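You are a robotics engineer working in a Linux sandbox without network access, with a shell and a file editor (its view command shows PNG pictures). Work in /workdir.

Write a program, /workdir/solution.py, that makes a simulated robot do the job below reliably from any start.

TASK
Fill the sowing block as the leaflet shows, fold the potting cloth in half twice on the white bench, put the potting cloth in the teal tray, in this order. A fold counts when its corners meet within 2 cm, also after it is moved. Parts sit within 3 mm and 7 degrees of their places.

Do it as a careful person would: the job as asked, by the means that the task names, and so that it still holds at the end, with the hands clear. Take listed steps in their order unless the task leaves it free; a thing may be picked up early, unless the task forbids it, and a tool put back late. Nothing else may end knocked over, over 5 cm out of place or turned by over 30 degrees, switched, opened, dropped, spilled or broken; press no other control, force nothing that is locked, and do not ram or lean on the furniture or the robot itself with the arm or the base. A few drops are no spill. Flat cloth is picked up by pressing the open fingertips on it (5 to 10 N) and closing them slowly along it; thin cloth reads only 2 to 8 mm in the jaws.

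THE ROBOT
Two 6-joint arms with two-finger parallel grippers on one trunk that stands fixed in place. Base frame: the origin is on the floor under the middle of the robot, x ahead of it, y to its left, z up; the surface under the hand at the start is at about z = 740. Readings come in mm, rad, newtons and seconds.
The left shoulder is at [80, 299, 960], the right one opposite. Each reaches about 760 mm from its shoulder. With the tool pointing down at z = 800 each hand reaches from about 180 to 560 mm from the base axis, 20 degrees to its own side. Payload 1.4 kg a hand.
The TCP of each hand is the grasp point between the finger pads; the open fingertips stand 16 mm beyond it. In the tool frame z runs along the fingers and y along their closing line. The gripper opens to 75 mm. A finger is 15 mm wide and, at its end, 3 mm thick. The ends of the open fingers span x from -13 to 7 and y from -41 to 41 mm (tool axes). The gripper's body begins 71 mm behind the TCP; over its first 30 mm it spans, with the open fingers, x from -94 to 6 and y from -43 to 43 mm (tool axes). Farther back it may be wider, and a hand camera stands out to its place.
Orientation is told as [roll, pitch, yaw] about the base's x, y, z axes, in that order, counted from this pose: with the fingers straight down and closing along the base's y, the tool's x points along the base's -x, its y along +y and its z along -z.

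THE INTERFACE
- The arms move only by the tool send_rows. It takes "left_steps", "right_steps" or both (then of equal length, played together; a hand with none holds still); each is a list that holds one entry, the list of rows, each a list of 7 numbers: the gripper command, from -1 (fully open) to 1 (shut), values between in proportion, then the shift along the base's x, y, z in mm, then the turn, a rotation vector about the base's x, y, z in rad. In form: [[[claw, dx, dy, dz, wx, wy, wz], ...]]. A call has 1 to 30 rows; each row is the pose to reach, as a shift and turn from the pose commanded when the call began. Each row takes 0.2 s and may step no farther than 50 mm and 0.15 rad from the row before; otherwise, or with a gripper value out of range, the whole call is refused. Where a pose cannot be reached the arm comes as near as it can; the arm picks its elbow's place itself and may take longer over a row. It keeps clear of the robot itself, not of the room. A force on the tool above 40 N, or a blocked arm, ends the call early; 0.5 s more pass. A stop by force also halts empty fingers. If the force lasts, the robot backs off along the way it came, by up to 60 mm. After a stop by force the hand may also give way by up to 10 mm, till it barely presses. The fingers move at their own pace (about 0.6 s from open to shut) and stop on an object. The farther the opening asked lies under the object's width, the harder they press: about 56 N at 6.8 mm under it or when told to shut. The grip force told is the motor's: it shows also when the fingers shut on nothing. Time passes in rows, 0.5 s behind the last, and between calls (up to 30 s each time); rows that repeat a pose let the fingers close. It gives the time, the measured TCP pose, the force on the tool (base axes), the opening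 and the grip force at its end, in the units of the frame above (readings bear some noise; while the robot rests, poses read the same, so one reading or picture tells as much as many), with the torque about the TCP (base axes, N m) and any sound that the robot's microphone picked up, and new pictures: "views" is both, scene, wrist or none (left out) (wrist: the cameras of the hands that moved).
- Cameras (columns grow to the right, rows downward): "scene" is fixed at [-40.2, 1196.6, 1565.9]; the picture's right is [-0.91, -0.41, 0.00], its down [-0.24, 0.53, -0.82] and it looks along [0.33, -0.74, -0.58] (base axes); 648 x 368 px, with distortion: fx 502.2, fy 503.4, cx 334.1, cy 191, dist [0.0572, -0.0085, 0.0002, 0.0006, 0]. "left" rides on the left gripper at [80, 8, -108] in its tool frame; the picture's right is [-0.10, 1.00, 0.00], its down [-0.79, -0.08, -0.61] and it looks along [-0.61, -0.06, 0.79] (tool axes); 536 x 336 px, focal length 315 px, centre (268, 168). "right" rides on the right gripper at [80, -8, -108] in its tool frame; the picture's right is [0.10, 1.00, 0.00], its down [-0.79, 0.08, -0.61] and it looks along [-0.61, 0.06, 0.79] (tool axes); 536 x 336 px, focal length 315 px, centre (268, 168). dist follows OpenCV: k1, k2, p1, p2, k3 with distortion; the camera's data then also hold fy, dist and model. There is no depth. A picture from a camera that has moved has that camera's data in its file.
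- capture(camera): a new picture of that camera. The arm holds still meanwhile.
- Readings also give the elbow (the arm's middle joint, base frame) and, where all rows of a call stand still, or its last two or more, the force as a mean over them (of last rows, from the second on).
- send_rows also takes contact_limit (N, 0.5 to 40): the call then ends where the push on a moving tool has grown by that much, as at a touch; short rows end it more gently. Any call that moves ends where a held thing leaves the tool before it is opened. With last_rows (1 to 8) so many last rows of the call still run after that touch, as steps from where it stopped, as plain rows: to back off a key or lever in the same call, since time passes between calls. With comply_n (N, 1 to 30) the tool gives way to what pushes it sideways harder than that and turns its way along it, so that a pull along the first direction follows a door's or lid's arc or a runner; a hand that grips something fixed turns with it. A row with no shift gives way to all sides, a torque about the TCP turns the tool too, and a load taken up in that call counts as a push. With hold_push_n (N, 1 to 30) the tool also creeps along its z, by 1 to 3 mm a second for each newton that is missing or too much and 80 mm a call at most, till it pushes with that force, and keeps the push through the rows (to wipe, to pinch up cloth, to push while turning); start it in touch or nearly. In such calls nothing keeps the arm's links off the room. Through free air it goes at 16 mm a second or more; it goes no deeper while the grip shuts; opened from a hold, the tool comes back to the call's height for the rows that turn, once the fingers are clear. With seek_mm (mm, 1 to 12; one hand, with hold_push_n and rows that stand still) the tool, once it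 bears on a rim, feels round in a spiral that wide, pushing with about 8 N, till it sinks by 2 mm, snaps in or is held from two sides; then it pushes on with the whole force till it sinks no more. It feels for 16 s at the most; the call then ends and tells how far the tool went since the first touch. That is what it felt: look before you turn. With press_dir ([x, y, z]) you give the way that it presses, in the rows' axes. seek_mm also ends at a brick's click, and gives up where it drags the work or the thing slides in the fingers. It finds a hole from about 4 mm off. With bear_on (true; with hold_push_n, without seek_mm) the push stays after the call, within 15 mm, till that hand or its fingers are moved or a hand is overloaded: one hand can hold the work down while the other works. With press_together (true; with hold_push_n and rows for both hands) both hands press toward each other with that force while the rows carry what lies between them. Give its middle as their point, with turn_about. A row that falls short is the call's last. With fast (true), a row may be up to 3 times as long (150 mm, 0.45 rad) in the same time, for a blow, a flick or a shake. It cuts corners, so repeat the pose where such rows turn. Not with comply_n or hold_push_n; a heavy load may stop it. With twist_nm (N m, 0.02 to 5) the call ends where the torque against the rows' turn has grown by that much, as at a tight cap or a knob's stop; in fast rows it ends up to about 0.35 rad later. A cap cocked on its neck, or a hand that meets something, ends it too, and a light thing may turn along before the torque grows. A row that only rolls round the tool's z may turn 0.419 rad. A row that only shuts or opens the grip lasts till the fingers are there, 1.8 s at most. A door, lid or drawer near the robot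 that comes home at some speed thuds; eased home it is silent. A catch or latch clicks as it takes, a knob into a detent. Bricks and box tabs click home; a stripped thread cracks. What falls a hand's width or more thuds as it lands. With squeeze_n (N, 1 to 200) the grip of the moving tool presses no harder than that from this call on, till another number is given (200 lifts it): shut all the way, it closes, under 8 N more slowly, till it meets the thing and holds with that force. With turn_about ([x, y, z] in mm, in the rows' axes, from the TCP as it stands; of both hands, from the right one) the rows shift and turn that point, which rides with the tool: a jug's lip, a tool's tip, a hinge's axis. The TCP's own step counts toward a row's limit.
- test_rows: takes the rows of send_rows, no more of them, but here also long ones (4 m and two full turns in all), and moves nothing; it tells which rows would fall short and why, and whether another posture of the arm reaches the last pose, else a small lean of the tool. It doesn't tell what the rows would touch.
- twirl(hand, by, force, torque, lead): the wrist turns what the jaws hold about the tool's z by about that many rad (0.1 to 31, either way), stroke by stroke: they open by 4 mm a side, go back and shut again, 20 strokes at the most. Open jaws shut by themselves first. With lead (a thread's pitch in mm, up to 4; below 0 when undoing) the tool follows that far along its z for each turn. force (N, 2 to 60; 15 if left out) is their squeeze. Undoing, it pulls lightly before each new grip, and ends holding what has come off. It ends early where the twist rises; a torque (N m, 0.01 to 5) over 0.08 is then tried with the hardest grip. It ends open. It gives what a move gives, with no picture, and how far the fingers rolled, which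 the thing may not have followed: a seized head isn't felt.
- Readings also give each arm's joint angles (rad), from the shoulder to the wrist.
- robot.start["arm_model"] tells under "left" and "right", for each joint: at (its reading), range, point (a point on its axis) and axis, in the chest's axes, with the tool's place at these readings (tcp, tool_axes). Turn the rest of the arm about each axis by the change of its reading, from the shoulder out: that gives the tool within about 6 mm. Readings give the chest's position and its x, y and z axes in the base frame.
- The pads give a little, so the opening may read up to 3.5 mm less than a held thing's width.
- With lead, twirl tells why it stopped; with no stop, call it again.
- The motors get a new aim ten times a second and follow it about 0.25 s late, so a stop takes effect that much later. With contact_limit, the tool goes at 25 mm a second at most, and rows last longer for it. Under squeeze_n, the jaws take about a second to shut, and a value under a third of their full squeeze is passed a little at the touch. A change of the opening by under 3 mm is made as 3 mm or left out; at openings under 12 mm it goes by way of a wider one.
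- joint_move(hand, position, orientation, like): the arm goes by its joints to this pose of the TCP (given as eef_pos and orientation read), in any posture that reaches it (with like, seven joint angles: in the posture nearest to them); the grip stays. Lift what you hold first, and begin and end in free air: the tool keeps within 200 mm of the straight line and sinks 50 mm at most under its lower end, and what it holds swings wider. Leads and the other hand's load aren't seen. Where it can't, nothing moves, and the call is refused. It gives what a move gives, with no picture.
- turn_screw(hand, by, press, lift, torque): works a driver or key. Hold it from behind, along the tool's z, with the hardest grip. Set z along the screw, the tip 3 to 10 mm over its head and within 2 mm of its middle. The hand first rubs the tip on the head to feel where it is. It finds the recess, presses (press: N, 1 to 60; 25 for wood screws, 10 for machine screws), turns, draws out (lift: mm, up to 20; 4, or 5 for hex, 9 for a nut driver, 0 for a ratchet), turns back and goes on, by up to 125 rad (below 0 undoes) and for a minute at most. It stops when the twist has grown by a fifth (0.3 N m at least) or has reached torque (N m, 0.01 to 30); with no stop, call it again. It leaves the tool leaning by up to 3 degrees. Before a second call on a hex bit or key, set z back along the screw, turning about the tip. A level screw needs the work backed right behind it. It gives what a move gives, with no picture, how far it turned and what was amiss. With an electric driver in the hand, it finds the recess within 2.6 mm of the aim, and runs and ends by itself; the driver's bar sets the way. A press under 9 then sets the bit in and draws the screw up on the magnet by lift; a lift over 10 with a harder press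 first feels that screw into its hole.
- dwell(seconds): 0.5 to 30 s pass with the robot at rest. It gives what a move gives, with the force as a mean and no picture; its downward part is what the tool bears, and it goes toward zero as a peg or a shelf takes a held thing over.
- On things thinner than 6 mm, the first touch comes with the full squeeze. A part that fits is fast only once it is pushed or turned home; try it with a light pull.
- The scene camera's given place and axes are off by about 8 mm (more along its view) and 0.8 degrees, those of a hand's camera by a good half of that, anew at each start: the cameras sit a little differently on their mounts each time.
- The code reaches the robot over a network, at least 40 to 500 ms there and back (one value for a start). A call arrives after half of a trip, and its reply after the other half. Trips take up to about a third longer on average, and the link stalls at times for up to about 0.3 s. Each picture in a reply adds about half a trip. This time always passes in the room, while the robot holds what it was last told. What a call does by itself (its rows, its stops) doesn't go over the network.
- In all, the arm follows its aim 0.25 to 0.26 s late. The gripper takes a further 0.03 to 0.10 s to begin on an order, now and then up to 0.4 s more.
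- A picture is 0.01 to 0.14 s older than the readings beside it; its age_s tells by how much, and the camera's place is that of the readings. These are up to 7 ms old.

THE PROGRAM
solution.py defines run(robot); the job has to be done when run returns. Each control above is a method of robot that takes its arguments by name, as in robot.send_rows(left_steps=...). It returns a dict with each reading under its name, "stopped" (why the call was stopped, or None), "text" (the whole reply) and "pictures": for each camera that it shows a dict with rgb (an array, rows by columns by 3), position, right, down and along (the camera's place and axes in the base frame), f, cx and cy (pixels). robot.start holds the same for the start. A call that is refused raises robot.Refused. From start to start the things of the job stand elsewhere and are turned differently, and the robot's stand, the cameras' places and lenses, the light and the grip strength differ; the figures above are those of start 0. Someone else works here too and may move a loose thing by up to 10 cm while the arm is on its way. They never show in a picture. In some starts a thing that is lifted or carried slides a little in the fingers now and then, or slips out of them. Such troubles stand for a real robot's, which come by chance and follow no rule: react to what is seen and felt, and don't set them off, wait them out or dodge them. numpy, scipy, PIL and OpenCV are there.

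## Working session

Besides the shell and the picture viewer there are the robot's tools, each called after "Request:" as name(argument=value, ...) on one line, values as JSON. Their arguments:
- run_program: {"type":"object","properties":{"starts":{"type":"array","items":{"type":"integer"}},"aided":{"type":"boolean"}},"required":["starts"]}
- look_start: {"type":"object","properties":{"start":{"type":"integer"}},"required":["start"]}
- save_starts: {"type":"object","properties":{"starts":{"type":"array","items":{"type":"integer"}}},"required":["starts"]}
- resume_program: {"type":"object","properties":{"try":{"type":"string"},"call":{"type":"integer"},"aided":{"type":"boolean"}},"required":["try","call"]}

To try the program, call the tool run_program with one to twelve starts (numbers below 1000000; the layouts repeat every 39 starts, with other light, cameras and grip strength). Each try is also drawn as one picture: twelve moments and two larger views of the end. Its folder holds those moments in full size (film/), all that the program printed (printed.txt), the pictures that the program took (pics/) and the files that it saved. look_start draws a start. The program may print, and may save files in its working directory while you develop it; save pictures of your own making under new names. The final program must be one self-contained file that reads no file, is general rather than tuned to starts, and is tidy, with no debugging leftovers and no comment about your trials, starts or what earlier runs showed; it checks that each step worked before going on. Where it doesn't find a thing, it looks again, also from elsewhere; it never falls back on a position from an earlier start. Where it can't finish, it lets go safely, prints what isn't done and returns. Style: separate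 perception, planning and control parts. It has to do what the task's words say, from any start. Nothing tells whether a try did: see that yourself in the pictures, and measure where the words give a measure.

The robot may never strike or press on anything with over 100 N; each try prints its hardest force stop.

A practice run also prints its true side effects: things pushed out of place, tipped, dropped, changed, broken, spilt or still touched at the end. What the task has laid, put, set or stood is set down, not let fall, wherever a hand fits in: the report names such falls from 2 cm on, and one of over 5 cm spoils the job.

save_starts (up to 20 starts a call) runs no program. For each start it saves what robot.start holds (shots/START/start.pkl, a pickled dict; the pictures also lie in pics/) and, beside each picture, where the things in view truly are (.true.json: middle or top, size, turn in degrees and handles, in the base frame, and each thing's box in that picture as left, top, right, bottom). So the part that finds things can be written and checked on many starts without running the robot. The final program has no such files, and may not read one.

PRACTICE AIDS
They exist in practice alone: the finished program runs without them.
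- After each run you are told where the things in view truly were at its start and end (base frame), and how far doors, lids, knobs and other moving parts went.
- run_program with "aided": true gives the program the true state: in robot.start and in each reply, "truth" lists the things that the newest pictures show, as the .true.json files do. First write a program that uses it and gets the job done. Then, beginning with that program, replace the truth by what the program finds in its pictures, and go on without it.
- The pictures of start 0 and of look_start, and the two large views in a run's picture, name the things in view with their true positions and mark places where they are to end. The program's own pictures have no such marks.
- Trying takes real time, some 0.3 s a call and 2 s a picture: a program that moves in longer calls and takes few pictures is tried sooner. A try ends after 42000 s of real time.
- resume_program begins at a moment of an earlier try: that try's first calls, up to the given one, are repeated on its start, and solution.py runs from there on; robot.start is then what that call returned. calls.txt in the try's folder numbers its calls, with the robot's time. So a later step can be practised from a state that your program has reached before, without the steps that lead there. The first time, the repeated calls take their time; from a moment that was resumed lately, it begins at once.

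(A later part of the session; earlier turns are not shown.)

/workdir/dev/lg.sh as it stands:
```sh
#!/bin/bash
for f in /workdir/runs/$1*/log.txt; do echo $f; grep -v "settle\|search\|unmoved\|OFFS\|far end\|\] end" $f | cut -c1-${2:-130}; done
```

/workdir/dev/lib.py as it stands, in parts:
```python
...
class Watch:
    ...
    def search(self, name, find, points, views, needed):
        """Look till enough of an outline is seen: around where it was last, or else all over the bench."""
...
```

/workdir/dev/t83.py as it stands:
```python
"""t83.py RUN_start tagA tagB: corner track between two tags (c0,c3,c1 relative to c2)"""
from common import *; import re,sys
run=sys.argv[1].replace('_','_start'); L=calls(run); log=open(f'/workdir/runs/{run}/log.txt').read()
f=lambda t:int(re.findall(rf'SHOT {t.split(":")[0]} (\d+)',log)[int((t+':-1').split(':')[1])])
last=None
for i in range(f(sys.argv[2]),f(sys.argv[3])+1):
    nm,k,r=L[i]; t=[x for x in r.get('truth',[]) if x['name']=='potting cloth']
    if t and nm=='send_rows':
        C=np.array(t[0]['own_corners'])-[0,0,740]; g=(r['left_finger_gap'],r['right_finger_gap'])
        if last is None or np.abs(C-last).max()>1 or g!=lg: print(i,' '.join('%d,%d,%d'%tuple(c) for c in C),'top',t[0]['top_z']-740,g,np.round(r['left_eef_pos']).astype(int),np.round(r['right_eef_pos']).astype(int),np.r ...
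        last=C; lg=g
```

```bash
cd /workdir/dev; cat t95.py; ./lg.sh 105_start0 | grep -v "search\|unmoved" | cut -c1-170 | tail -70
```

```text
"""flip modes from log.txt: stagger, c3 over c0, far-end shift D, result"""
import re,sys,glob,numpy as np
rows=[]
for R in sys.argv[1].split(','):
  for d in sorted(glob.glob(f'/workdir/runs/{R}_start*'),key=lambda d:int(d.split('start')[-1])):
    log=open(d+'/log.txt').read(); m=re.search(r'SHOT press (\d+) (\S+ \S+ \S+ \S+).*?SHOT pinched (\d+) (\S+ \S+ \S+ \S+).*?SHOT fold \d+ (\S+ \S+ \S+ \S+)[^\n]*\n[^\n]*RESULT P fold (\d+) at \S+ \S+ (\S+)',log,re.S)
    if not m: continue
    P=lambda s:np.array([c.split(',') for c in s.split()],float); A,B,E=P(m[2]),P(m[4]),P(m[5])
    Rz=lambda a:np.array([[np.cos(a),-np.sin(a),0],[np.sin(a),np.cos(a),0],[0,0,1]]); u=A[1]-A[0]; Q=Rz(np.arctan2(u[1],u[0])); A,B=A@Q,B@Q; E=E@Rz(np.radians(float(m[7])))
    g=re.findall(r'pinch \[(.*?)\]',m[0]); f=lambda v:','.join('%d'%round(x) for x in v); D=(B[1]-B[2])-(A[1]-A[2])
    rows.append(((B[3]-B[0])[2]>15,int(m[6]),f"{R}/{d.split('start')[-1]} s{f((A[3]-A[0])[:2])} z{(B[3]-B[0])[2]:.0f} D{f(D[:2])} ={m[6]} {f(E[0]-E[1])} {f(E[3]-E[1])} "+'>'.join('/'.join('%.0f'%float(y) for y in x.split(', ')) for x in g)))
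print('\n'.join(r[2] for r in (sorted(rows) if len(sys.argv)<3 else rows)))
/workdir/runs/105_start0/log.txt
[0 0s] RESULT {}
[39 68s] SHOT start 39 226,123,2 262,-198,1 603,-166,1 563,148,16 top 16 g 75.0 0.0
[39 68s] RESULT O start 0 at 414 -21 6 | -172,163 -170,-160 172,-165 166,152
[39 68s] drape 0.2 [307, -27, -1, 13, 12, 13, 12, 0, 0, 10, 4, 20, 20]
[54 100s]   pinch [2.5, 2.5]
[72 138s] SHOT fold 72 465,135,1 457,-189,1 459,-192,3 460,131,3 top 18 g 24.5 0.0
[72 138s] RESULT S fold 7 at 378 -32 0 | 86,167 79,-157 81,-160 81,163
[72 138s] flip inf False
[72 138s] slide 0 0.0 [ 480. -133.   88.] [450.  36.  -0.  35.  36.   6.   3.   7.]
[81 175s]   short [17.13  4.92 -0.  ]
[123 244s] SHOT slid 123 511,156,5 517,-122,1 519,-125,3 506,157,6 top 34 g 75.0 0.0
[123 244s] RESULT S slid 5 at 443 37 -2 | 63,122 79,-156 81,-159 58,123
[123 244s] flip inf False
[123 244s] slide 1 0.8 [ 480. -133.   88.] [ 505. -125.   86.  -39.  -10.   -0.    6.    2.]
[133 270s]   short [ 6.43 -0.35 -0.  ]
[147 289s] SHOT slid 147 399,13,1 691,-104,1 695,-102,3 397,15,1 top 17 g 75.0 0.0
[147 289s] RESULT S slid 5 at 519 -117 68 | 75,160 78,-154 81,-157 76,163
[147 289s] flip inf False
[147 289s] slide 1 0.0 [ 480. -133.   88.] [ 480. -133.   88.   40.   95.   21.    0.    0.]
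[155 309s]   short [-11.66 -10.91  -0.  ]
[171 330s] SHOT slid 171 328,-49,1 644,-59,1 647,-56,3 325,-47,2 top 17 g 75.0 0.0
[171 330s] RESULT S slid 5 at 485 -131 88 | 77,160 78,-156 81,-159 79,163
[171 330s] flip 0.4 [327, -45, -2, -88, 0, 0, 31, -1, -4, 28, 3, -21, 33, 0, 0, 17, -1, -14, 17, 0, -29, 17]
[188 357s] SHOT press 186 327,-49,1 644,-59,1 647,-56,2 325,-47,2 top 18 g 48.0 43.9
[189 360s]   pinch [4.0, 3.6]
[195 364s] SHOT pinched 193 384,-53,20 642,-56,1 632,-40,1 383,-51,23 top 41 g 3.8 3.3
[205 375s] SHOT in 203 332,-52,106 449,-37,1 440,-22,1 332,-50,110 top 128 g 3.7 3.1
[214 382s] SHOT in 212 369,-44,64 449,-37,1 440,-22,1 369,-43,68 top 86 g 3.7 3.1
[219 386s] SHOT laid 217 409,-38,12 449,-38,1 441,-22,1 410,-36,16 top 37 g 3.7 3.1
[226 393s] SHOT under 224 447,-35,4 458,-41,1 449,-26,1 459,-34,17 top 26 g 29.9 29.6
[240 416s] SHOT fold 240 444,-35,16 458,-41,1 449,-26,1 458,-34,18 top 27 g 30.1 0.0
[240 416s] RESULT P fold 21 at 389 -121 6 | 63,80 76,73 69,89 77,80
[250 431s] haul 10.6 [389, -121, 6, 11, -10, -16, 8, 36, 10]
[250 431s] slide 1 0.1 [ 327. -134.  118.] [ 317. -132.  117.   51.   16.   -0.    0.    0.]
[259 454s]   short [-13.3  -21.11  -0.  ]
[273 473s] SHOT slid 273 222,-104,13 223,-89,1 213,-103,1 216,-91,17 top 27 g 30.1 0.0
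[273 473s] RESULT P slid 20 at 322 -123 119 | 65,79 78,71 70,86 79,78
[282 487s] haul 0.7 [322, -123, 119, 0, 0, 23, 23, 40, 17]
[292 500s] SHOT beak 290 222,-104,13 223,-89,1 213,-103,1 216,-91,17 top 27 g 30.1 43.0
[294 505s] SETBACK the fold is not in the fingers
[296 506s] SHOT setback 296 220,-104,14 223,-87,1 212,-101,1 215,-89,17 top 27 g 30.1 0.0
[318 542s] haul 0.6 [321, -120, 118, 0, -1, 21, 22, 40, 17]
[328 555s] SHOT beak 326 220,-103,14 222,-86,1 212,-100,1 215,-88,17 top 27 g 30.1 41.9
[330 560s] SETBACK the fold is not in the fingers
[332 561s] SHOT setback 332 216,-98,14 219,-80,1 208,-94,1 212,-82,17 top 27 g 30.1 0.0
[354 596s] haul 0.8 [318, -116, 118, 0, 0, 25, 24, 40, 18]
[365 609s] SHOT beak 363 216,-98,13 219,-80,1 208,-94,1 212,-82,17 top 27 g 30.1 41.9
[367 614s] SETBACK the fold is not in the fingers
[369 615s] SHOT setback 369 215,-96,14 218,-78,1 208,-92,1 211,-80,17 top 27 g 30.1 0.0
[391 651s] haul 0.8 [316, -115, 117, 1, -2, 18, 23, 40, 18]
[401 663s] SHOT beak 399 215,-96,13 218,-78,1 207,-92,1 211,-79,17 top 27 g 30.1 42.3
[407 669s] SHOT gripped 405 213,-101,14 216,-76,1 206,-90,1 209,-78,17 top 27 g 30.1 2.5
[413 679s] SHOT in 411 359,-378,18 362,-340,5 351,-354,5 355,-346,21 top 31 g 30.1 2.4
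[427 701s] SHOT tray 427 359,-378,18 362,-340,5 351,-354,5 355,-346,21 top 30 g 30.1 0.0
[427 701s] RESULT P tray 40 at 462 -375 121 | 51,90 82,68 76,84 80,77
[456 744s] SHOT patted 456 359,-378,16 362,-340,5 351,-354,5 353,-342,16 top 30 g 30.1 6.0
```

```bash
cd /workdir/dev; cat t96.py; python3 t96.py 105 2>&1 | tail -20
```

```text
"""end spreads with a shift of the top pair, corrected to the present OVERSHOOT/ASIDE"""
import subprocess,sys,re,glob,numpy as np
A=[];N=[]
for R in sys.argv[1].split(','):
    src=open(glob.glob(f'/workdir/runs/{R}_start*/solution.py')[0]).read(); o,a=map(float,re.search(r'ASIDE, OPENING = \S+ \S+ (\S+), (\S+),',src).groups())
    for l in subprocess.run(['python3','sp.py',R,'tray,patted'],capture_output=True,text=True).stdout.split('\n'):
        m=re.findall(r'tray (\d+)/\d+ (\S+) (\S+) (\S+)',l); p=re.findall(r'patted (\d+)/\d+ (\S+) (\S+) (\S+)',l)
        if not m or int(m[-1][0])>40: continue
        C=np.array([c.split(',') for c in m[-1][1:]]+[[0,0,0]],float); z=C[:2,2].copy()
        if p: C[:3,2]=[float(c.split(',')[2]) for c in p[-1][1:]]
        C[:2,:2]+=[10.5-o,1.5-a]; A.append(C); N.append(f'{z[0]:.0f}>{C[0,2]:.0f}' if p else '')
A=np.array(A); print(len(A),A.mean(0).round(1).tolist(),A.std(0).round(1).tolist(),' '.join(N))
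for dy in (-6,-4,-2,0):
    out=[]
    for dx in (-6,-4,-2,0,2):
        B=A.copy(); B[:,:2,:2]+=[dx,dy]; d=B[:,:,None]-B[:,None]; s=np.linalg.norm(d,axis=3).max((1,2)); h=np.linalg.norm(d[...,:2],axis=3).max((1,2))
        out.append(f'dx{dx}: {s.mean():.1f} {(s>19).sum()},{(s>20).sum()}/{(h>20).sum()}')
    print('dy',dy,' | '.join(out))
11 [[2.5, 0.7, 11.2], [10.8, -6.9, 9.0], [-1.4, -5.5, -1.6], [0.0, 0.0, 0.0]] [[9.6, 3.4, 2.0], [8.3, 4.8, 2.3], [6.9, 7.9, 0.8], [0.0, 0.0, 0.0]] 13>11 16>13 12>11 8>8 10>9 18>14 16>14 14>12 15>12 10>8 11>11
dy -6 dx-6: 21.5 5,5/2 | dx-4: 22.0 5,5/3 | dx-2: 22.7 6,5/5 | dx0: 23.7 6,6/5 | dx2: 24.8 7,7/5
dy -4 dx-6: 20.7 5,5/2 | dx-4: 21.3 5,5/3 | dx-2: 22.1 5,5/3 | dx0: 23.1 6,5/5 | dx2: 24.2 7,6/5
dy -2 dx-6: 20.3 5,3/2 | dx-4: 20.9 5,5/3 | dx-2: 21.7 5,5/3 | dx0: 22.6 5,5/3 | dx2: 23.7 6,5/5
dy 0 dx-6: 20.1 3,2/2 | dx-4: 20.7 5,4/3 | dx-2: 21.4 5,5/3 | dx0: 22.4 5,5/3 | dx2: 23.5 5,5/4
```

```bash
cd /workdir/dev; ./lg.sh 105_start15 | grep -v "search\|unmoved" | cut -c1-150 | tail -48 | grep -v "SHOT in\|SHOT setback"
```

```text
[183 355s] RESULT S slid 8 at 442 -161 90 | 81,166 57,-151 56,-157 82,158
[183 355s] flip 0.3 [279, -81, 0, -65, 0, 0, 30, -3, -4, 28, 3, -23, 32, 0, 0, 17, -3, -12, 18, 0, -30, 17]
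[199 384s] SHOT press 197 276,-83,1 592,-103,1 598,-104,3 285,-82,2 top 48 g 47.6 43.8
[200 388s]   pinch [3.1, 8.8]
[206 392s] SHOT pinched 204 337,-84,18 597,-105,1 601,-104,3 334,-86,49 top 49 g 2.8 8.4
[230 416s] SHOT laid 228 405,-95,15 438,-84,1 442,-83,3 416,-94,43 top 43 g 2.8 8.8
[237 425s] SHOT under 235 444,-86,3 438,-81,0 443,-80,1 445,-89,2 top 25 g 30.4 29.7
[251 451s] SHOT fold 251 441,-85,16 438,-81,1 442,-80,3 445,-88,8 top 25 g 30.4 0.0
[251 451s] RESULT P fold 16 at 365 -165 0 | 75,81 72,84 76,86 79,78
[260 466s] haul 11.0 [365, -165, 0, 8, 16, -17, 7, 29, 20]
[260 466s] slide 0 0.5 [ 598. -178.   73.] [498. -96.  75.  12. -16. -87.  31.  36.]
[269 495s]   short [-0.27 10.12 -0.  ]
[284 525s] SHOT slid 284 449,-6,16 445,-7,1 445,-3,3 454,-4,7 top 27 g 74.9 0.0
[284 525s] RESULT P slid 16 at 499 -105 71 | 77,80 75,83 79,85 81,76
[294 542s] haul 1.7 [499, -105, 71, 6, 15, 5, 5, 40, 21]
[294 542s] slide 1 0.7 [ 599. -179.   71.] [ 583. -190.   72.   -5.   -4.  -54.    9.   21.]
[303 564s]   short [ 5.81 -6.94 -0.  ]
[317 587s] SHOT slid 317 530,-87,16 526,-89,1 526,-84,3 535,-85,7 top 26 g 74.9 0.0
[317 587s] RESULT P slid 16 at 584 -185 72 | 76,81 73,85 78,86 80,77
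[326 602s] haul 2.1 [584, -185, 72, 1, 4, 3, 4, 37, 21]
[326 602s] slide 1 0.1 [ 602. -179.   71.] [ 586. -183.   71.    2.   47. -102.   14.   15.]
[334 619s]   short [ 2.65  1.41 -0.  ]
[348 643s] SHOT slid 348 530,-87,16 526,-89,1 526,-84,3 535,-85,8 top 26 g 74.9 0.0
[348 643s] RESULT P slid 16 at 584 -185 73 | 77,81 74,84 79,86 80,77
[357 657s] haul 2.0 [584, -185, 73, 1, 4, 3, 3, 37, 20]
[357 657s] slide 1 0.1 [ 600. -179.   70.] [ 586. -182.   70.    3.   55.  -90.   12.   13.]
[367 677s]   short [ 2.94  3.13 -0.  ]
[382 703s] SHOT slid 382 534,-85,16 530,-87,1 530,-82,3 539,-83,7 top 26 g 74.9 0.0
[382 703s] RESULT P slid 16 at 586 -184 71 | 77,82 74,85 78,86 80,78
[391 718s] haul 2.0 [586, -184, 71, 1, 4, 1, 3, 37, 20]
[391 718s] slide 1 0.0 [ 600. -179.   70.] [ 588. -183.   70.    1.   43.  -72.   14.   15.]
[399 734s]   short [ 2.49  1.07 -0.  ]
[414 760s] SHOT slid 414 534,-85,16 530,-87,1 530,-82,3 539,-83,7 top 26 g 74.9 0.0
[414 760s] RESULT P slid 16 at 586 -185 71 | 77,82 74,85 79,87 81,78
[423 775s] haul 2.1 [586, -185, 71, 1, 4, 1, 3, 37, 20]
[423 775s] slide 1 0.1 [ 601. -180.   70.] [ 587. -184.   70.    2.   46.  -78.   14.   14.]
[431 791s]   short [ 2.23  1.56 -0.  ]
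[446 816s] SHOT slid 446 534,-85,16 530,-87,1 530,-82,3 539,-83,7 top 26 g 74.9 0.0
[446 816s] RESULT P slid 16 at 586 -184 71 | 77,81 74,84 79,86 81,77
[455 830s] haul 2.0 [586, -184, 71, 1, 4, 2, 3, 37, 20]
[466 847s] SHOT beak 464 534,-85,16 530,-87,1 530,-82,3 539,-83,7 top 26 g 74.9 42.3
[472 853s] SHOT gripped 470 534,-84,16 530,-86,1 530,-81,3 539,-82,7 top 26 g 74.9 3.5
[491 885s] SHOT tray 491 462,-311,21 459,-316,5 461,-311,7 469,-311,11 top 31 g 74.9 0.0
[491 885s] RESULT P tray 17 at 491 -423 56 | 78,86 72,86 77,87 81,80
[511 916s] SHOT patted 511 463,-310,19 459,-316,5 461,-311,7 469,-311,11 top 31 g 74.9 5.9
```

```bash
cd /workdir/dev; ls ../runs | sed 's/_start.*//' | uniq -c | tail -22 | tr '\n' ' '; echo; python3 t74.py 090,091,092,093,094,095,096,100,105 2>&1 > /tmp/t74.txt; wc -l /tmp/t74.txt; python3 - <<'E'
import re
for l in open('/tmp/t74.txt'):
    m=re.search(r'in3 *([-\d.]+).*D +(-?\d+), *(-?\d+)',l)
    if m and (abs(int(m[2]))>=4 or float(m[1])>39.5): print(l.rstrip())
E
```

```text
      1 083      12 084       1 086       1 087       1 088       1 089       1 090       1 091       1 092       1 093       1 094      12 095      12 096       1 097       1 098       1 099      12 100       1 101       1 102       1 103       1 104      12 105 
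42 /tmp/t74.txt
100_start145  out  -7.4 in0 37.7,-17.4 in3 31.2,-10.8 dz  1.2 z03  -2| D   5, -6 z  -1 2.4
105_start7    out  -6.1 in0 41.4, -9.1 in3 33.4,-13.1 dz  1.5 z03  -1| D   4, -1 z -30 3.5
095_start88   out  -5.3 in0 42.2,-18.1 in3 34.6,-15.3 dz  1.3 z03  -4| D  10,-13 z -33 5.3 5.3 5.3
096_start143  out  -6.1 in0 42.4,-19.8 in3 35.5,-16.7 dz  1.6 z03  -7| D   8, -9 z  -4 6.7 4.6
095_start73   out  -4.8 in0 42.6,-16.5 in3 36.6,-12.8 dz  1.4 z03  -2| D   6, -6 z  -5 5.7
105_start20   out  -4.8 in0 43.1,-16.3 in3 36.9,-12.6 dz  1.7 z03  -9| D  22,-24 z  -5 7.3
100_start157  out  -3.9 in0 43.7,-16.9 in3 39.5,-15.4 dz  1.6 z03  -7| D  14,-15 z -10 9.6 10.1 8.3
095_start77   out  15.1 in0 62.4, -5.4 in3 40.9,-18.3 dz  1.5 z03   0| D   7,-10 z -19 2.7
105_start0    out  -7.6 in0 40.4,-10.6 in3 42.4,-12.5 dz  1.3 z03  -1| D  13,-13 z  -3 4.0
```

```bash
cd /workdir/dev; python3 t83.py 105_0 press:0 pinched:0; cp ../view/a.png ../view/b.png 2>/dev/null || cp view/a.png view/b.png; python3 t83.py 105_20 press:0 pinched:0; ls -la ../view/a.png view/a.png 2>/dev/null
```

```text
189 358,-55,2 638,-56,1 629,-41,1 358,-53,5 top 25.0 (4.0, 3.6) [358 -62 760] [ 356 -195  757] [-2.  0. 16.] [-4.  0. 17.]
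190 359,-56,4 638,-56,1 628,-40,1 358,-54,7 top 26.0 (3.8, 3.4) [358 -66 765] [ 356 -192  759] [ 2. -1. -1.] [-1. -0.  1.]
191 384,-53,21 642,-56,1 632,-40,1 383,-51,24 top 41.0 (3.8, 3.3) [384 -64 782] [ 380 -190  774] [-2.  1.  0.] [-2.  0.  1.]
190 374,76,4 659,63,1 662,67,2 375,72,8 top 22.0 (7.3, 12.0) [378  75 753] [370 -63 760] [-3.  2. 17.] [-2.  0. 15.]
191 376,72,5 658,64,1 641,91,1 376,68,10 top 25.0 (4.8, 12.0) [378  70 756] [370 -60 764] [ 0. -1.  0.] [ 2.  1. -1.]
192 397,76,20 660,64,1 643,91,1 397,72,25 top 39.0 (4.8, 11.2) [398  72 772] [397 -55 779] [-2.  0.  1.] [-1.  0.  0.]
-rw-r--r-- 1 agent agent 1375250 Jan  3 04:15 ../view/a.png
```

```bash
cd /workdir/dev; cat t74.py; python3 - <<'E'
import re
R=[]
for l in open('/tmp/t74.txt'):
    m=re.search(r'in0 *([-\d.]+), *([-\d.]+) in3 *([-\d.]+), *([-\d.]+)',l)
    if m: R.append((float(m[2]),l.rstrip().replace('_start','/').replace('   ',' ')))
for r in sorted(R): print(r[1])
E
```

```text
"""t74.py RUNS : where the left fingers stood relative to the true corners at the first flip press, and the outcome"""
from common import *; import re,sys,glob,os
os.chdir('/tmp'); sys.path.insert(0,'/workdir/dev'); from lib import *
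rows=[]
for R in sys.argv[1].split(','):
  for d in sorted(glob.glob(f'/workdir/runs/{R}_start*')):
    run=d.split('/')[-1]; log=open(d+'/log.txt').read()
    if 'SHOT press' not in log or 'SHOT pinched' not in log: continue
    L=calls(run); cal=pickle.load(open(d+'/cal.pkl','rb')); rig=Rig(cal.get('start') or L[0][2],'left'); rig.errors,rig.mount=cal['rigs']['left']
    a=int(re.search(r'SHOT press (\d+)',log).group(1)); b=int(re.search(r'SHOT pinched (\d+)',log).group(1))
    def C(i):
        while True:
            t=[x for x in L[i][2].get('truth',[]) if x['name']=='potting cloth']
            if t: return np.array(t[0]['own_corners'])
            i-=1
    r=L[a-1][2]; T=rig.tool(rig.kinematics.inverse(read_pose(r,'left'))); g=r['left_finger_gap']; c=C(a); e=C(b)
    u=(c[1]-c[0])*[1,1,0]; u/=np.linalg.norm(u); v=np.cross(UP,u); A=np.array([u,v,UP])
    tips=apply(T,np.array([[0,s*g/2,16] for s in(1,-1)])); tips=tips[np.argsort(tips@u)]
    o,i0,i3=A@(tips[0]-c[0]),A@(tips[1]-c[0]),A@(tips[1]-c[3]); D=A@((e[1]-e[2])-(c[1]-c[2])); z=(e[0]-e[3])
    pin=re.findall(r'pinch (?:l |\[)([\d.]+)',log[log.index('SHOT press'):log.index('SHOT pinched')])
    rows.append((i3[0],f'{run:13s} out {o[0]:5.1f} in0 {i0[0]:4.1f},{i0[1]:5.1f} in3 {i3[0]:4.1f},{i3[1]:5.1f} dz {tips[1][2]-tips[0][2]:4.1f} z03 {(c[0]-c[3])[2]:3.0f}| D {D[0]:3.0f},{D[1]:3.0f} z {z[2]:3.0f} {" ".join(pin)}'))
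for k,t in sorted(rows): print(t)
095/68 out  -4.7 in0 42.8,-20.1 in3 36.4,-14.5 dz  1.6 z03  -2| D 0,  0 z  -5 4.0
096/143  out  -6.1 in0 42.4,-19.8 in3 35.5,-16.7 dz  1.6 z03  -7| D 8, -9 z  -4 6.7 4.6
095/75 out  -7.9 in0 39.4,-19.7 in3 34.2,-14.1 dz  1.6 z03  -2| D 1,  0 z  -3 5.0
096/119  out  -6.4 in0 40.2,-19.7 in3 34.9,-16.1 dz  1.6 z03  -2| D  -1,  1 z  -4 4.4
096/126  out  -5.8 in0 42.2,-19.4 in3 37.2,-15.5 dz  1.9 z03  -2| D 0,  0 z  -4 7.0 4.2
095/66 out  -6.6 in0 41.3,-19.2 in3 32.4,-15.8 dz  1.6 z03  -2| D 0,  1 z -29 8.2 7.5 4.8
100/156  out  -4.2 in0 42.1,-18.7 in3 35.9,-15.0 dz  1.7 z03  -2| D 0,  0 z  -7 7.6 8.3 8.6
096/155  out  -5.0 in0 42.9,-18.5 in3 37.9,-13.3 dz  1.6 z03  -2| D  -0,  1 z  -4 6.4 5.1
100/177  out  -3.5 in0 44.1,-18.5 in3 39.4,-13.0 dz  1.8 z03  -2| D  -2,  1 z  -9 7.6 3.2
095/74 out  -5.7 in0 41.5,-18.4 in3 36.3,-14.6 dz  1.6 z03  -2| D  -0,  1 z  -5 6.4 5.5
095/84 out  -6.3 in0 39.7,-18.3 in3 33.9,-15.0 dz  1.6 z03  -2| D 2, -2 z  -3 4.3 4.3 4.3
096/135  out  -5.4 in0 42.1,-18.3 in3 34.8,-11.5 dz  1.7 z03  -2| D  -0,  1 z -27 5.9 5.9
096/141  out  -6.5 in0 41.0,-18.2 in3 36.0,-15.2 dz  1.5 z03  -2| D 3, -2 z  -4 6.2
095/88 out  -5.3 in0 42.2,-18.1 in3 34.6,-15.3 dz  1.3 z03  -4| D  10,-13 z -33 5.3 5.3 5.3
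095/85 out  -4.4 in0 42.3,-17.9 in3 37.9,-14.3 dz  1.3 z03  -2| D  -1,  1 z  -3 7.3 3.8
100/176  out  -5.8 in0 39.6,-17.8 in3 34.2,-14.3 dz  1.4 z03  -2| D 0,  0 z  -4 4.2
096/144  out  -6.0 in0 40.0,-17.7 in3 34.0,-14.6 dz  1.7 z03  -2| D  -0, -1 z  -4 4.2
096/117  out  -5.9 in0 41.2,-17.6 in3 36.1,-14.7 dz  1.6 z03  -4| D 1, -1 z  -5 4.4
095/82 out  -5.7 in0 40.3,-17.5 in3 33.9,-14.1 dz  1.3 z03  -2| D 1,  1 z -30 9.8 7.6 2.9
096/151  out  -4.7 in0 42.3,-17.5 in3 38.5,-13.1 dz  1.3 z03  -4| D  -1, -0 z  -5 7.0 6.2
100/182  out  -8.2 in0 40.1,-17.5 in3 34.9,-11.7 dz  1.7 z03  -2| D 1,  0 z  -5 4.7
100/145  out  -7.4 in0 37.7,-17.4 in3 31.2,-10.8 dz  1.2 z03  -2| D 5, -6 z  -1 2.4
100/180  out  -5.7 in0 41.8,-17.4 in3 36.8,-13.4 dz  1.7 z03  -2| D 0,  0 z  -4 5.6
095/41 out  -4.8 in0 42.2,-17.1 in3 36.9,-13.5 dz  1.5 z03  -2| D  -0,  1 z  -4 4.8 4.8 4.8
096/127  out  -3.1 in0 42.8,-17.1 in3 37.0,-13.0 dz  1.5 z03  -2| D  -0,  1 z  -6 6.8 7.6 8.0
100/157  out  -3.9 in0 43.7,-16.9 in3 39.5,-15.4 dz  1.6 z03  -7| D  14,-15 z -10 9.6 10.1 8.3
100/165  out  -6.9 in0 40.5,-16.6 in3 35.8,-12.2 dz  1.6 z03  -3| D 0,  0 z  -2 4.9
095/73 out  -4.8 in0 42.6,-16.5 in3 36.6,-12.8 dz  1.4 z03  -2| D 6, -6 z  -5 5.7
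100/183  out  -8.2 in0 39.4,-16.3 in3 33.2,-12.7 dz  1.2 z03  -2| D 0,  0 z  -7 8.2 3.5 3.5
105/20 out  -4.8 in0 43.1,-16.3 in3 36.9,-12.6 dz  1.7 z03  -9| D  22,-24 z  -5 7.3
105/1  out  -5.6 in0 39.8,-15.7 in3 36.3,-10.4 dz  1.7 z03  -2| D  -1, -0 z  -4 6.1
095/76 out  -2.8 in0 42.5,-15.6 in3 36.2,-12.1 dz  1.5 z03  -2| D 1,  0 z  -4 4.3
105/5  out -10.2 in0 37.4,-15.3 in3 31.7,-12.4 dz  1.1 z03  -2| D 0,  0 z  -5 6.2
105/9  out  -5.0 in0 42.8,-15.3 in3 38.0, -9.9 dz  1.6 z03  -2| D  -1,  1 z  -4 4.0
105/14 out  -3.4 in0 42.4,-14.8 in3 37.4,-10.9 dz  1.4 z03  -2| D 3,  1 z  -4 6.5
105/10 out  -8.0 in0 39.9,-14.6 in3 34.0,-10.8 dz  1.5 z03  -2| D  -0,  1 z  -5 3.6
105/18 out  -8.5 in0 39.0,-14.1 in3 33.1,-11.4 dz  1.1 z03  -2| D  -1, -1 z  -4 8.0
105/21 out  -6.9 in0 39.9,-12.9 in3 35.4,-10.8 dz  1.5 z03  -3| D  -0,  1 z  -3 4.4
105/0  out  -7.6 in0 40.4,-10.6 in3 42.4,-12.5 dz  1.3 z03  -1| D  13,-13 z  -3 4.0
105/15 out  -2.3 in0 45.1, -9.6 in3 36.2,-11.2 dz  1.6 z03  -1| D 2, -2 z -31 3.1
105/7  out  -6.1 in0 41.4, -9.1 in3 33.4,-13.1 dz  1.5 z03  -1| D 4, -1 z -30 3.5
095/77 out  15.1 in0 62.4, -5.4 in3 40.9,-18.3 dz  1.5 z03 0| D 7,-10 z -19 2.7
```

```bash
cd /workdir/dev; for r in 096_start143 100_start157 105_start20 095_start88 096_start117 096_start151; do echo $r; grep -h "SHOT" ../runs/$r/log.txt | grep "start\|fold\|slid\|press" | sed '/SHOT press/q' | awk '{print "  ",$4,$6,$7,$8,$9,$11}'; done
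```

```text
096_start143
   start 373,165,2 396,-158,1 739,-139,1 715,184,1 3
   slid 318,154,2 304,-170,1 646,-186,1 660,132,1 2
   fold 461,187,1 458,-137,1 459,-141,3 458,182,3 17
   slid 339,204,1 638,92,1 643,91,3 343,199,3 17
   slid 330,26,1 648,32,1 653,34,3 335,23,3 18
   press 331,26,1 648,32,1 653,34,3 338,23,8 17
100_start157
   start 241,99,2 214,-223,1 556,-257,1 582,65,1 3
   fold 458,59,1 464,-264,1 465,-269,3 456,54,3 17
   slid 294,0,1 611,-38,1 616,-37,3 298,-3,3 17
   press 296,-1,1 610,-36,1 616,-36,3 300,-3,8 17
105_start20
   start 312,116,2 331,-207,1 673,-193,1 654,130,1 3
   fold 468,152,1 459,-171,1 461,-175,3 465,147,3 17
   slid 355,126,1 670,51,1 674,52,3 359,121,3 17
   slid 361,123,1 681,79,1 685,81,3 365,119,3 17
   slid 370,124,1 687,57,1 691,59,3 374,119,3 17
   slid 341,80,1 664,64,1 668,66,3 345,77,3 17
   press 341,80,1 664,64,1 668,66,3 347,76,10 17
095_start88
   start 400,69,2 417,-254,1 760,-241,1 740,78,12 18
   slid 301,131,2 301,-193,1 644,-198,1 643,122,1 5
   fold 461,134,1 464,-190,1 467,-195,2 459,127,3 18
   slid 357,21,1 676,-33,1 681,-31,2 364,18,3 17
   press 357,22,1 676,-33,1 681,-31,2 364,18,5 17
096_start117
   start 226,123,2 262,-198,1 603,-166,1 563,148,16 16
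   fold 465,137,1 460,-187,1 462,-191,3 460,133,3 18
   slid 198,50,1 499,-70,1 503,-70,3 201,45,3 18
   slid 321,-44,1 645,-52,1 649,-50,3 326,-48,3 18
   press 322,-45,1 645,-52,1 649,-50,3 327,-48,5 18
096_start151
   start 288,67,2 300,-257,1 643,-250,1 630,73,1 3
   fold 459,133,1 465,-191,1 467,-194,3 454,129,3 18
   slid 341,-14,1 660,-68,1 663,-66,3 344,-19,3 17
   press 342,-14,1 660,-68,1 663,-66,3 345,-19,5 17
```

```bash
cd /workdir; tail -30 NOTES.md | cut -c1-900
```

```text
(no output)
```

```bash
cd /workdir; sed -n '/^class Hand/,/^class [A-GI-Z]/p' src/*.py | head -60; cat dev/mkvar.py; cat dev/w3.py; cat dev/p1.py; cat dev/mkat.py
```

```text
class Hand:
    """The gripper's shape in the tool frame."""

    OPEN = 75.0
    TIP = 16.0
    FINGER_OUTLINE = np.array([[6.4, 23, -50], [6, 7.2, -11.3], [5.9, 2.4, 16], [5, 0, 16], [-5.2, 0, 16],
                               [-17.2, 0, 2.9], [-40.7, 0, -33]])

    @classmethod
    def outline(cls, gap):
        corners = [(cls.FINGER_OUTLINE + [0, gap / 2, 0]) * [1, side, 1] for side in (1, -1)]
        return joined(line_points(a, b, 2.5) for finger in corners for a, b in zip(finger, finger[1:]))

    @classmethod
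    def hulls(cls, gap):
        """Convex pieces that together cover what the hand's own camera sees of it."""
        tip = [[6, 0, 16], [6, 2.4, 16], [-5.2, 0, 16], [-17.2, 0, 2.9], [6, 7.2, -11.3], [6, 0, -11.3], [-27, 0, -12]]
        root = [[6, 7.2, -11.3], [6, 0, -11.3], [-27, 0, -12], [6.4, 23, -50], [6.4, 24, -70], [6, 0, -70], [-65, 0, -70]]
        plate = grid_of([8, -30], [-70, 70], [-63, -75])
        return [(np.array(piece) + [0, gap / 2, 0]) * [1, side, 1] for piece in (tip, root) for side in (1, -1)] + [plate]

    @classmethod
    def balls(cls, gap):
        """Rows of x, y, z and radius that fill the fingers, the body and the camera."""
        rows = []
        for z in (14.5, 9, 2, -6, -15, -25, -36, -48, -58):
            back = np.interp(z, [-47, -33, -14, 4, 16], [-88, -58, -38, -19, -7])
            radius = np.interp(z, [-50, -11, 16], [23, 7.2, 2.6]) / 2
            for x in np.linspace(back + radius, 6 - radius, int((6 - back) / (4 + radius)) + 1):
                rows += [[x, side * (gap / 2 + radius), z, radius] for side in (1, -1)]
        rows += [[x, y, -77, 15] for x in (-82, -57, -32, -7) for y in (-42, -14, 14, 42)]
        rows += [[x, 0, -122, 9] for x in (0, 18, 36, 54, 72)]
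        return np.array(rows + [[90, 0, -122, 24], [-44, 0, -115, 36], [-44, 0, -185, 70]])

    @classmethod
    def on_tips(cls, tips, axes):
        """Tool poses with the fingers' ends over the given points and their lowest corner at that height."""
        corners = apply(pose_of(np.zeros(3), axes), grid_of([-5.2, 5.9], [-4, 4], [0]))
        return pose_of(tips - axes[..., 2] * cls.TIP - corners[..., 2].min(-1)[..., None] * UP, axes)


class Block:
"""mkvar.py variant.py RUN_N:first ... : replay logged calls after 'first' up to the second 'in' shot, through variant(robot,calls)"""
from common import *; import sys,re
out={}
for a in sys.argv[2:]:
    run,first=a.split(':'); run=run.replace('_','_start'); first=int(first); L=calls(run); log=open(f'/workdir/runs/{run}/log.txt').read()
    last=int(re.search(r'SHOT under (\d+)',log)[1])+2
    out[round(L[first][2]['time_s'],1)]=[(n,k) for n,k,r in L[first+1:last+1] if n=='send_rows']; print(run,first,L[first][2]['time_s'],open(f'/workdir/runs/{run}/calls.txt').read().split('\n')[first-1:first+1][0][:40])
s='import numpy as np\nLOGGED='+repr(out)+'''
def run(robot):
    calls=LOGGED[min(LOGGED,key=lambda t:abs(t-robot.start['time_s']))]; robot.capture(camera='scene'); last=[None]
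    def send(**k):
        r=robot.send_rows(**k); t=[x for x in r['truth'] if x['name']=='potting cloth'][0]; C=np.array(t['own_corners'])-[0,0,740]
        s=' '.join('%d,%d,%d'%tuple(c) for c in (C[0]-C[1],C[3]-C[0],C[2]-C[1]))+' g %.1f %.1f'%(r['left_finger_gap'],r['right_finger_gap'])
        if s!=last[0]: print(s,r['stopped'] or '')
        last[0]=s; return r
    variant(robot,send,[k for n,k in calls])
'''+open(sys.argv[1]).read()
open('/workdir/solution.py','w').write(s)
def variant(robot,send,calls):
    r=send(**calls[0]); C=np.array([x for x in r['truth'] if x['name']=='potting cloth'][0]['own_corners']); u=np.r_[(C[1]-C[0])[:2],0,0,0,0]; u/=np.linalg.norm(u); z=np.eye(6)[2]
    S=('left_steps','right_steps')
    def go(ends,n): return send(views='none',**{s:[[[1.0,*map(float,e*min(1,(i+1)/n))] for i in range(n+1)]] for s,e in zip(S,ends)})
    end=lambda k:[np.array(k[s][0][-1][1:]) for s in S]
    go([e+20*u for e in end(calls[1])],2); robot.capture(camera='left')
    go([25*u+32*z]*2,3); robot.capture(camera='left')
    go([e-45*u-32*z for e in end(calls[2])],9); robot.capture(camera='left')
    for k in calls[3:]: send(**k)
def run(robot):
    F=setup(robot); T=F.robot.T; F.workplace.places={}; L,R=F.arms; B=F.body
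    F.watch.edge=EDGE; F.watch.tray=Trace(Tray.OUTER,frame_at(TRAY,TRAY[2]*DEG),np.zeros(20))
    F.cloth=Trace(KIND,frame_at(AT,AT[2]*DEG),np.array(OFFS)); vary(F)
    try:
        if KIND is Cloth.STRIP: F.fold_again()
        if REST: F.put_away()
    except Exception: say('RESULT FAILED',traceback.format_exc()[-300:]); SHOT('end')
"""mkat.py 096_126 call: state of the cloth at that call -> atdata.py"""
import sys,re,pickle
run,n=sys.argv[1].split('_'); call=int(sys.argv[2])
log=''.join(l for l in open(f'/workdir/runs/{run}_start{n}/log.txt') if re.match(r'\[\d+ ',l) and int(l[1:].split()[0])<=call+1 and ('SHOT' not in l))
g=lambda w:[float(x) for x in re.findall(rf'search {w} \(array\(\[(.*?)\]',log)[-1].split(',')]
k,o=re.findall(r'OFFS (\w) (.*)',log)[-1]
open('atdata.py','w').write(f"EDGE={max(160,pickle.load(open('layouts.pkl','rb'))[int(n)%39]['edge'])}; TRAY={g('teal tray')}; AT={g('potting cloth')}; KIND=Cloth.{dict(S='STRIP',P='PACKET',O='OPEN')[k]}; OFFS=[{','.join('np.nan' if x=='-' else x+'.' for x in o.replace('|','').split())}]\nREST=True\ndef vary(F): pass\n")
```

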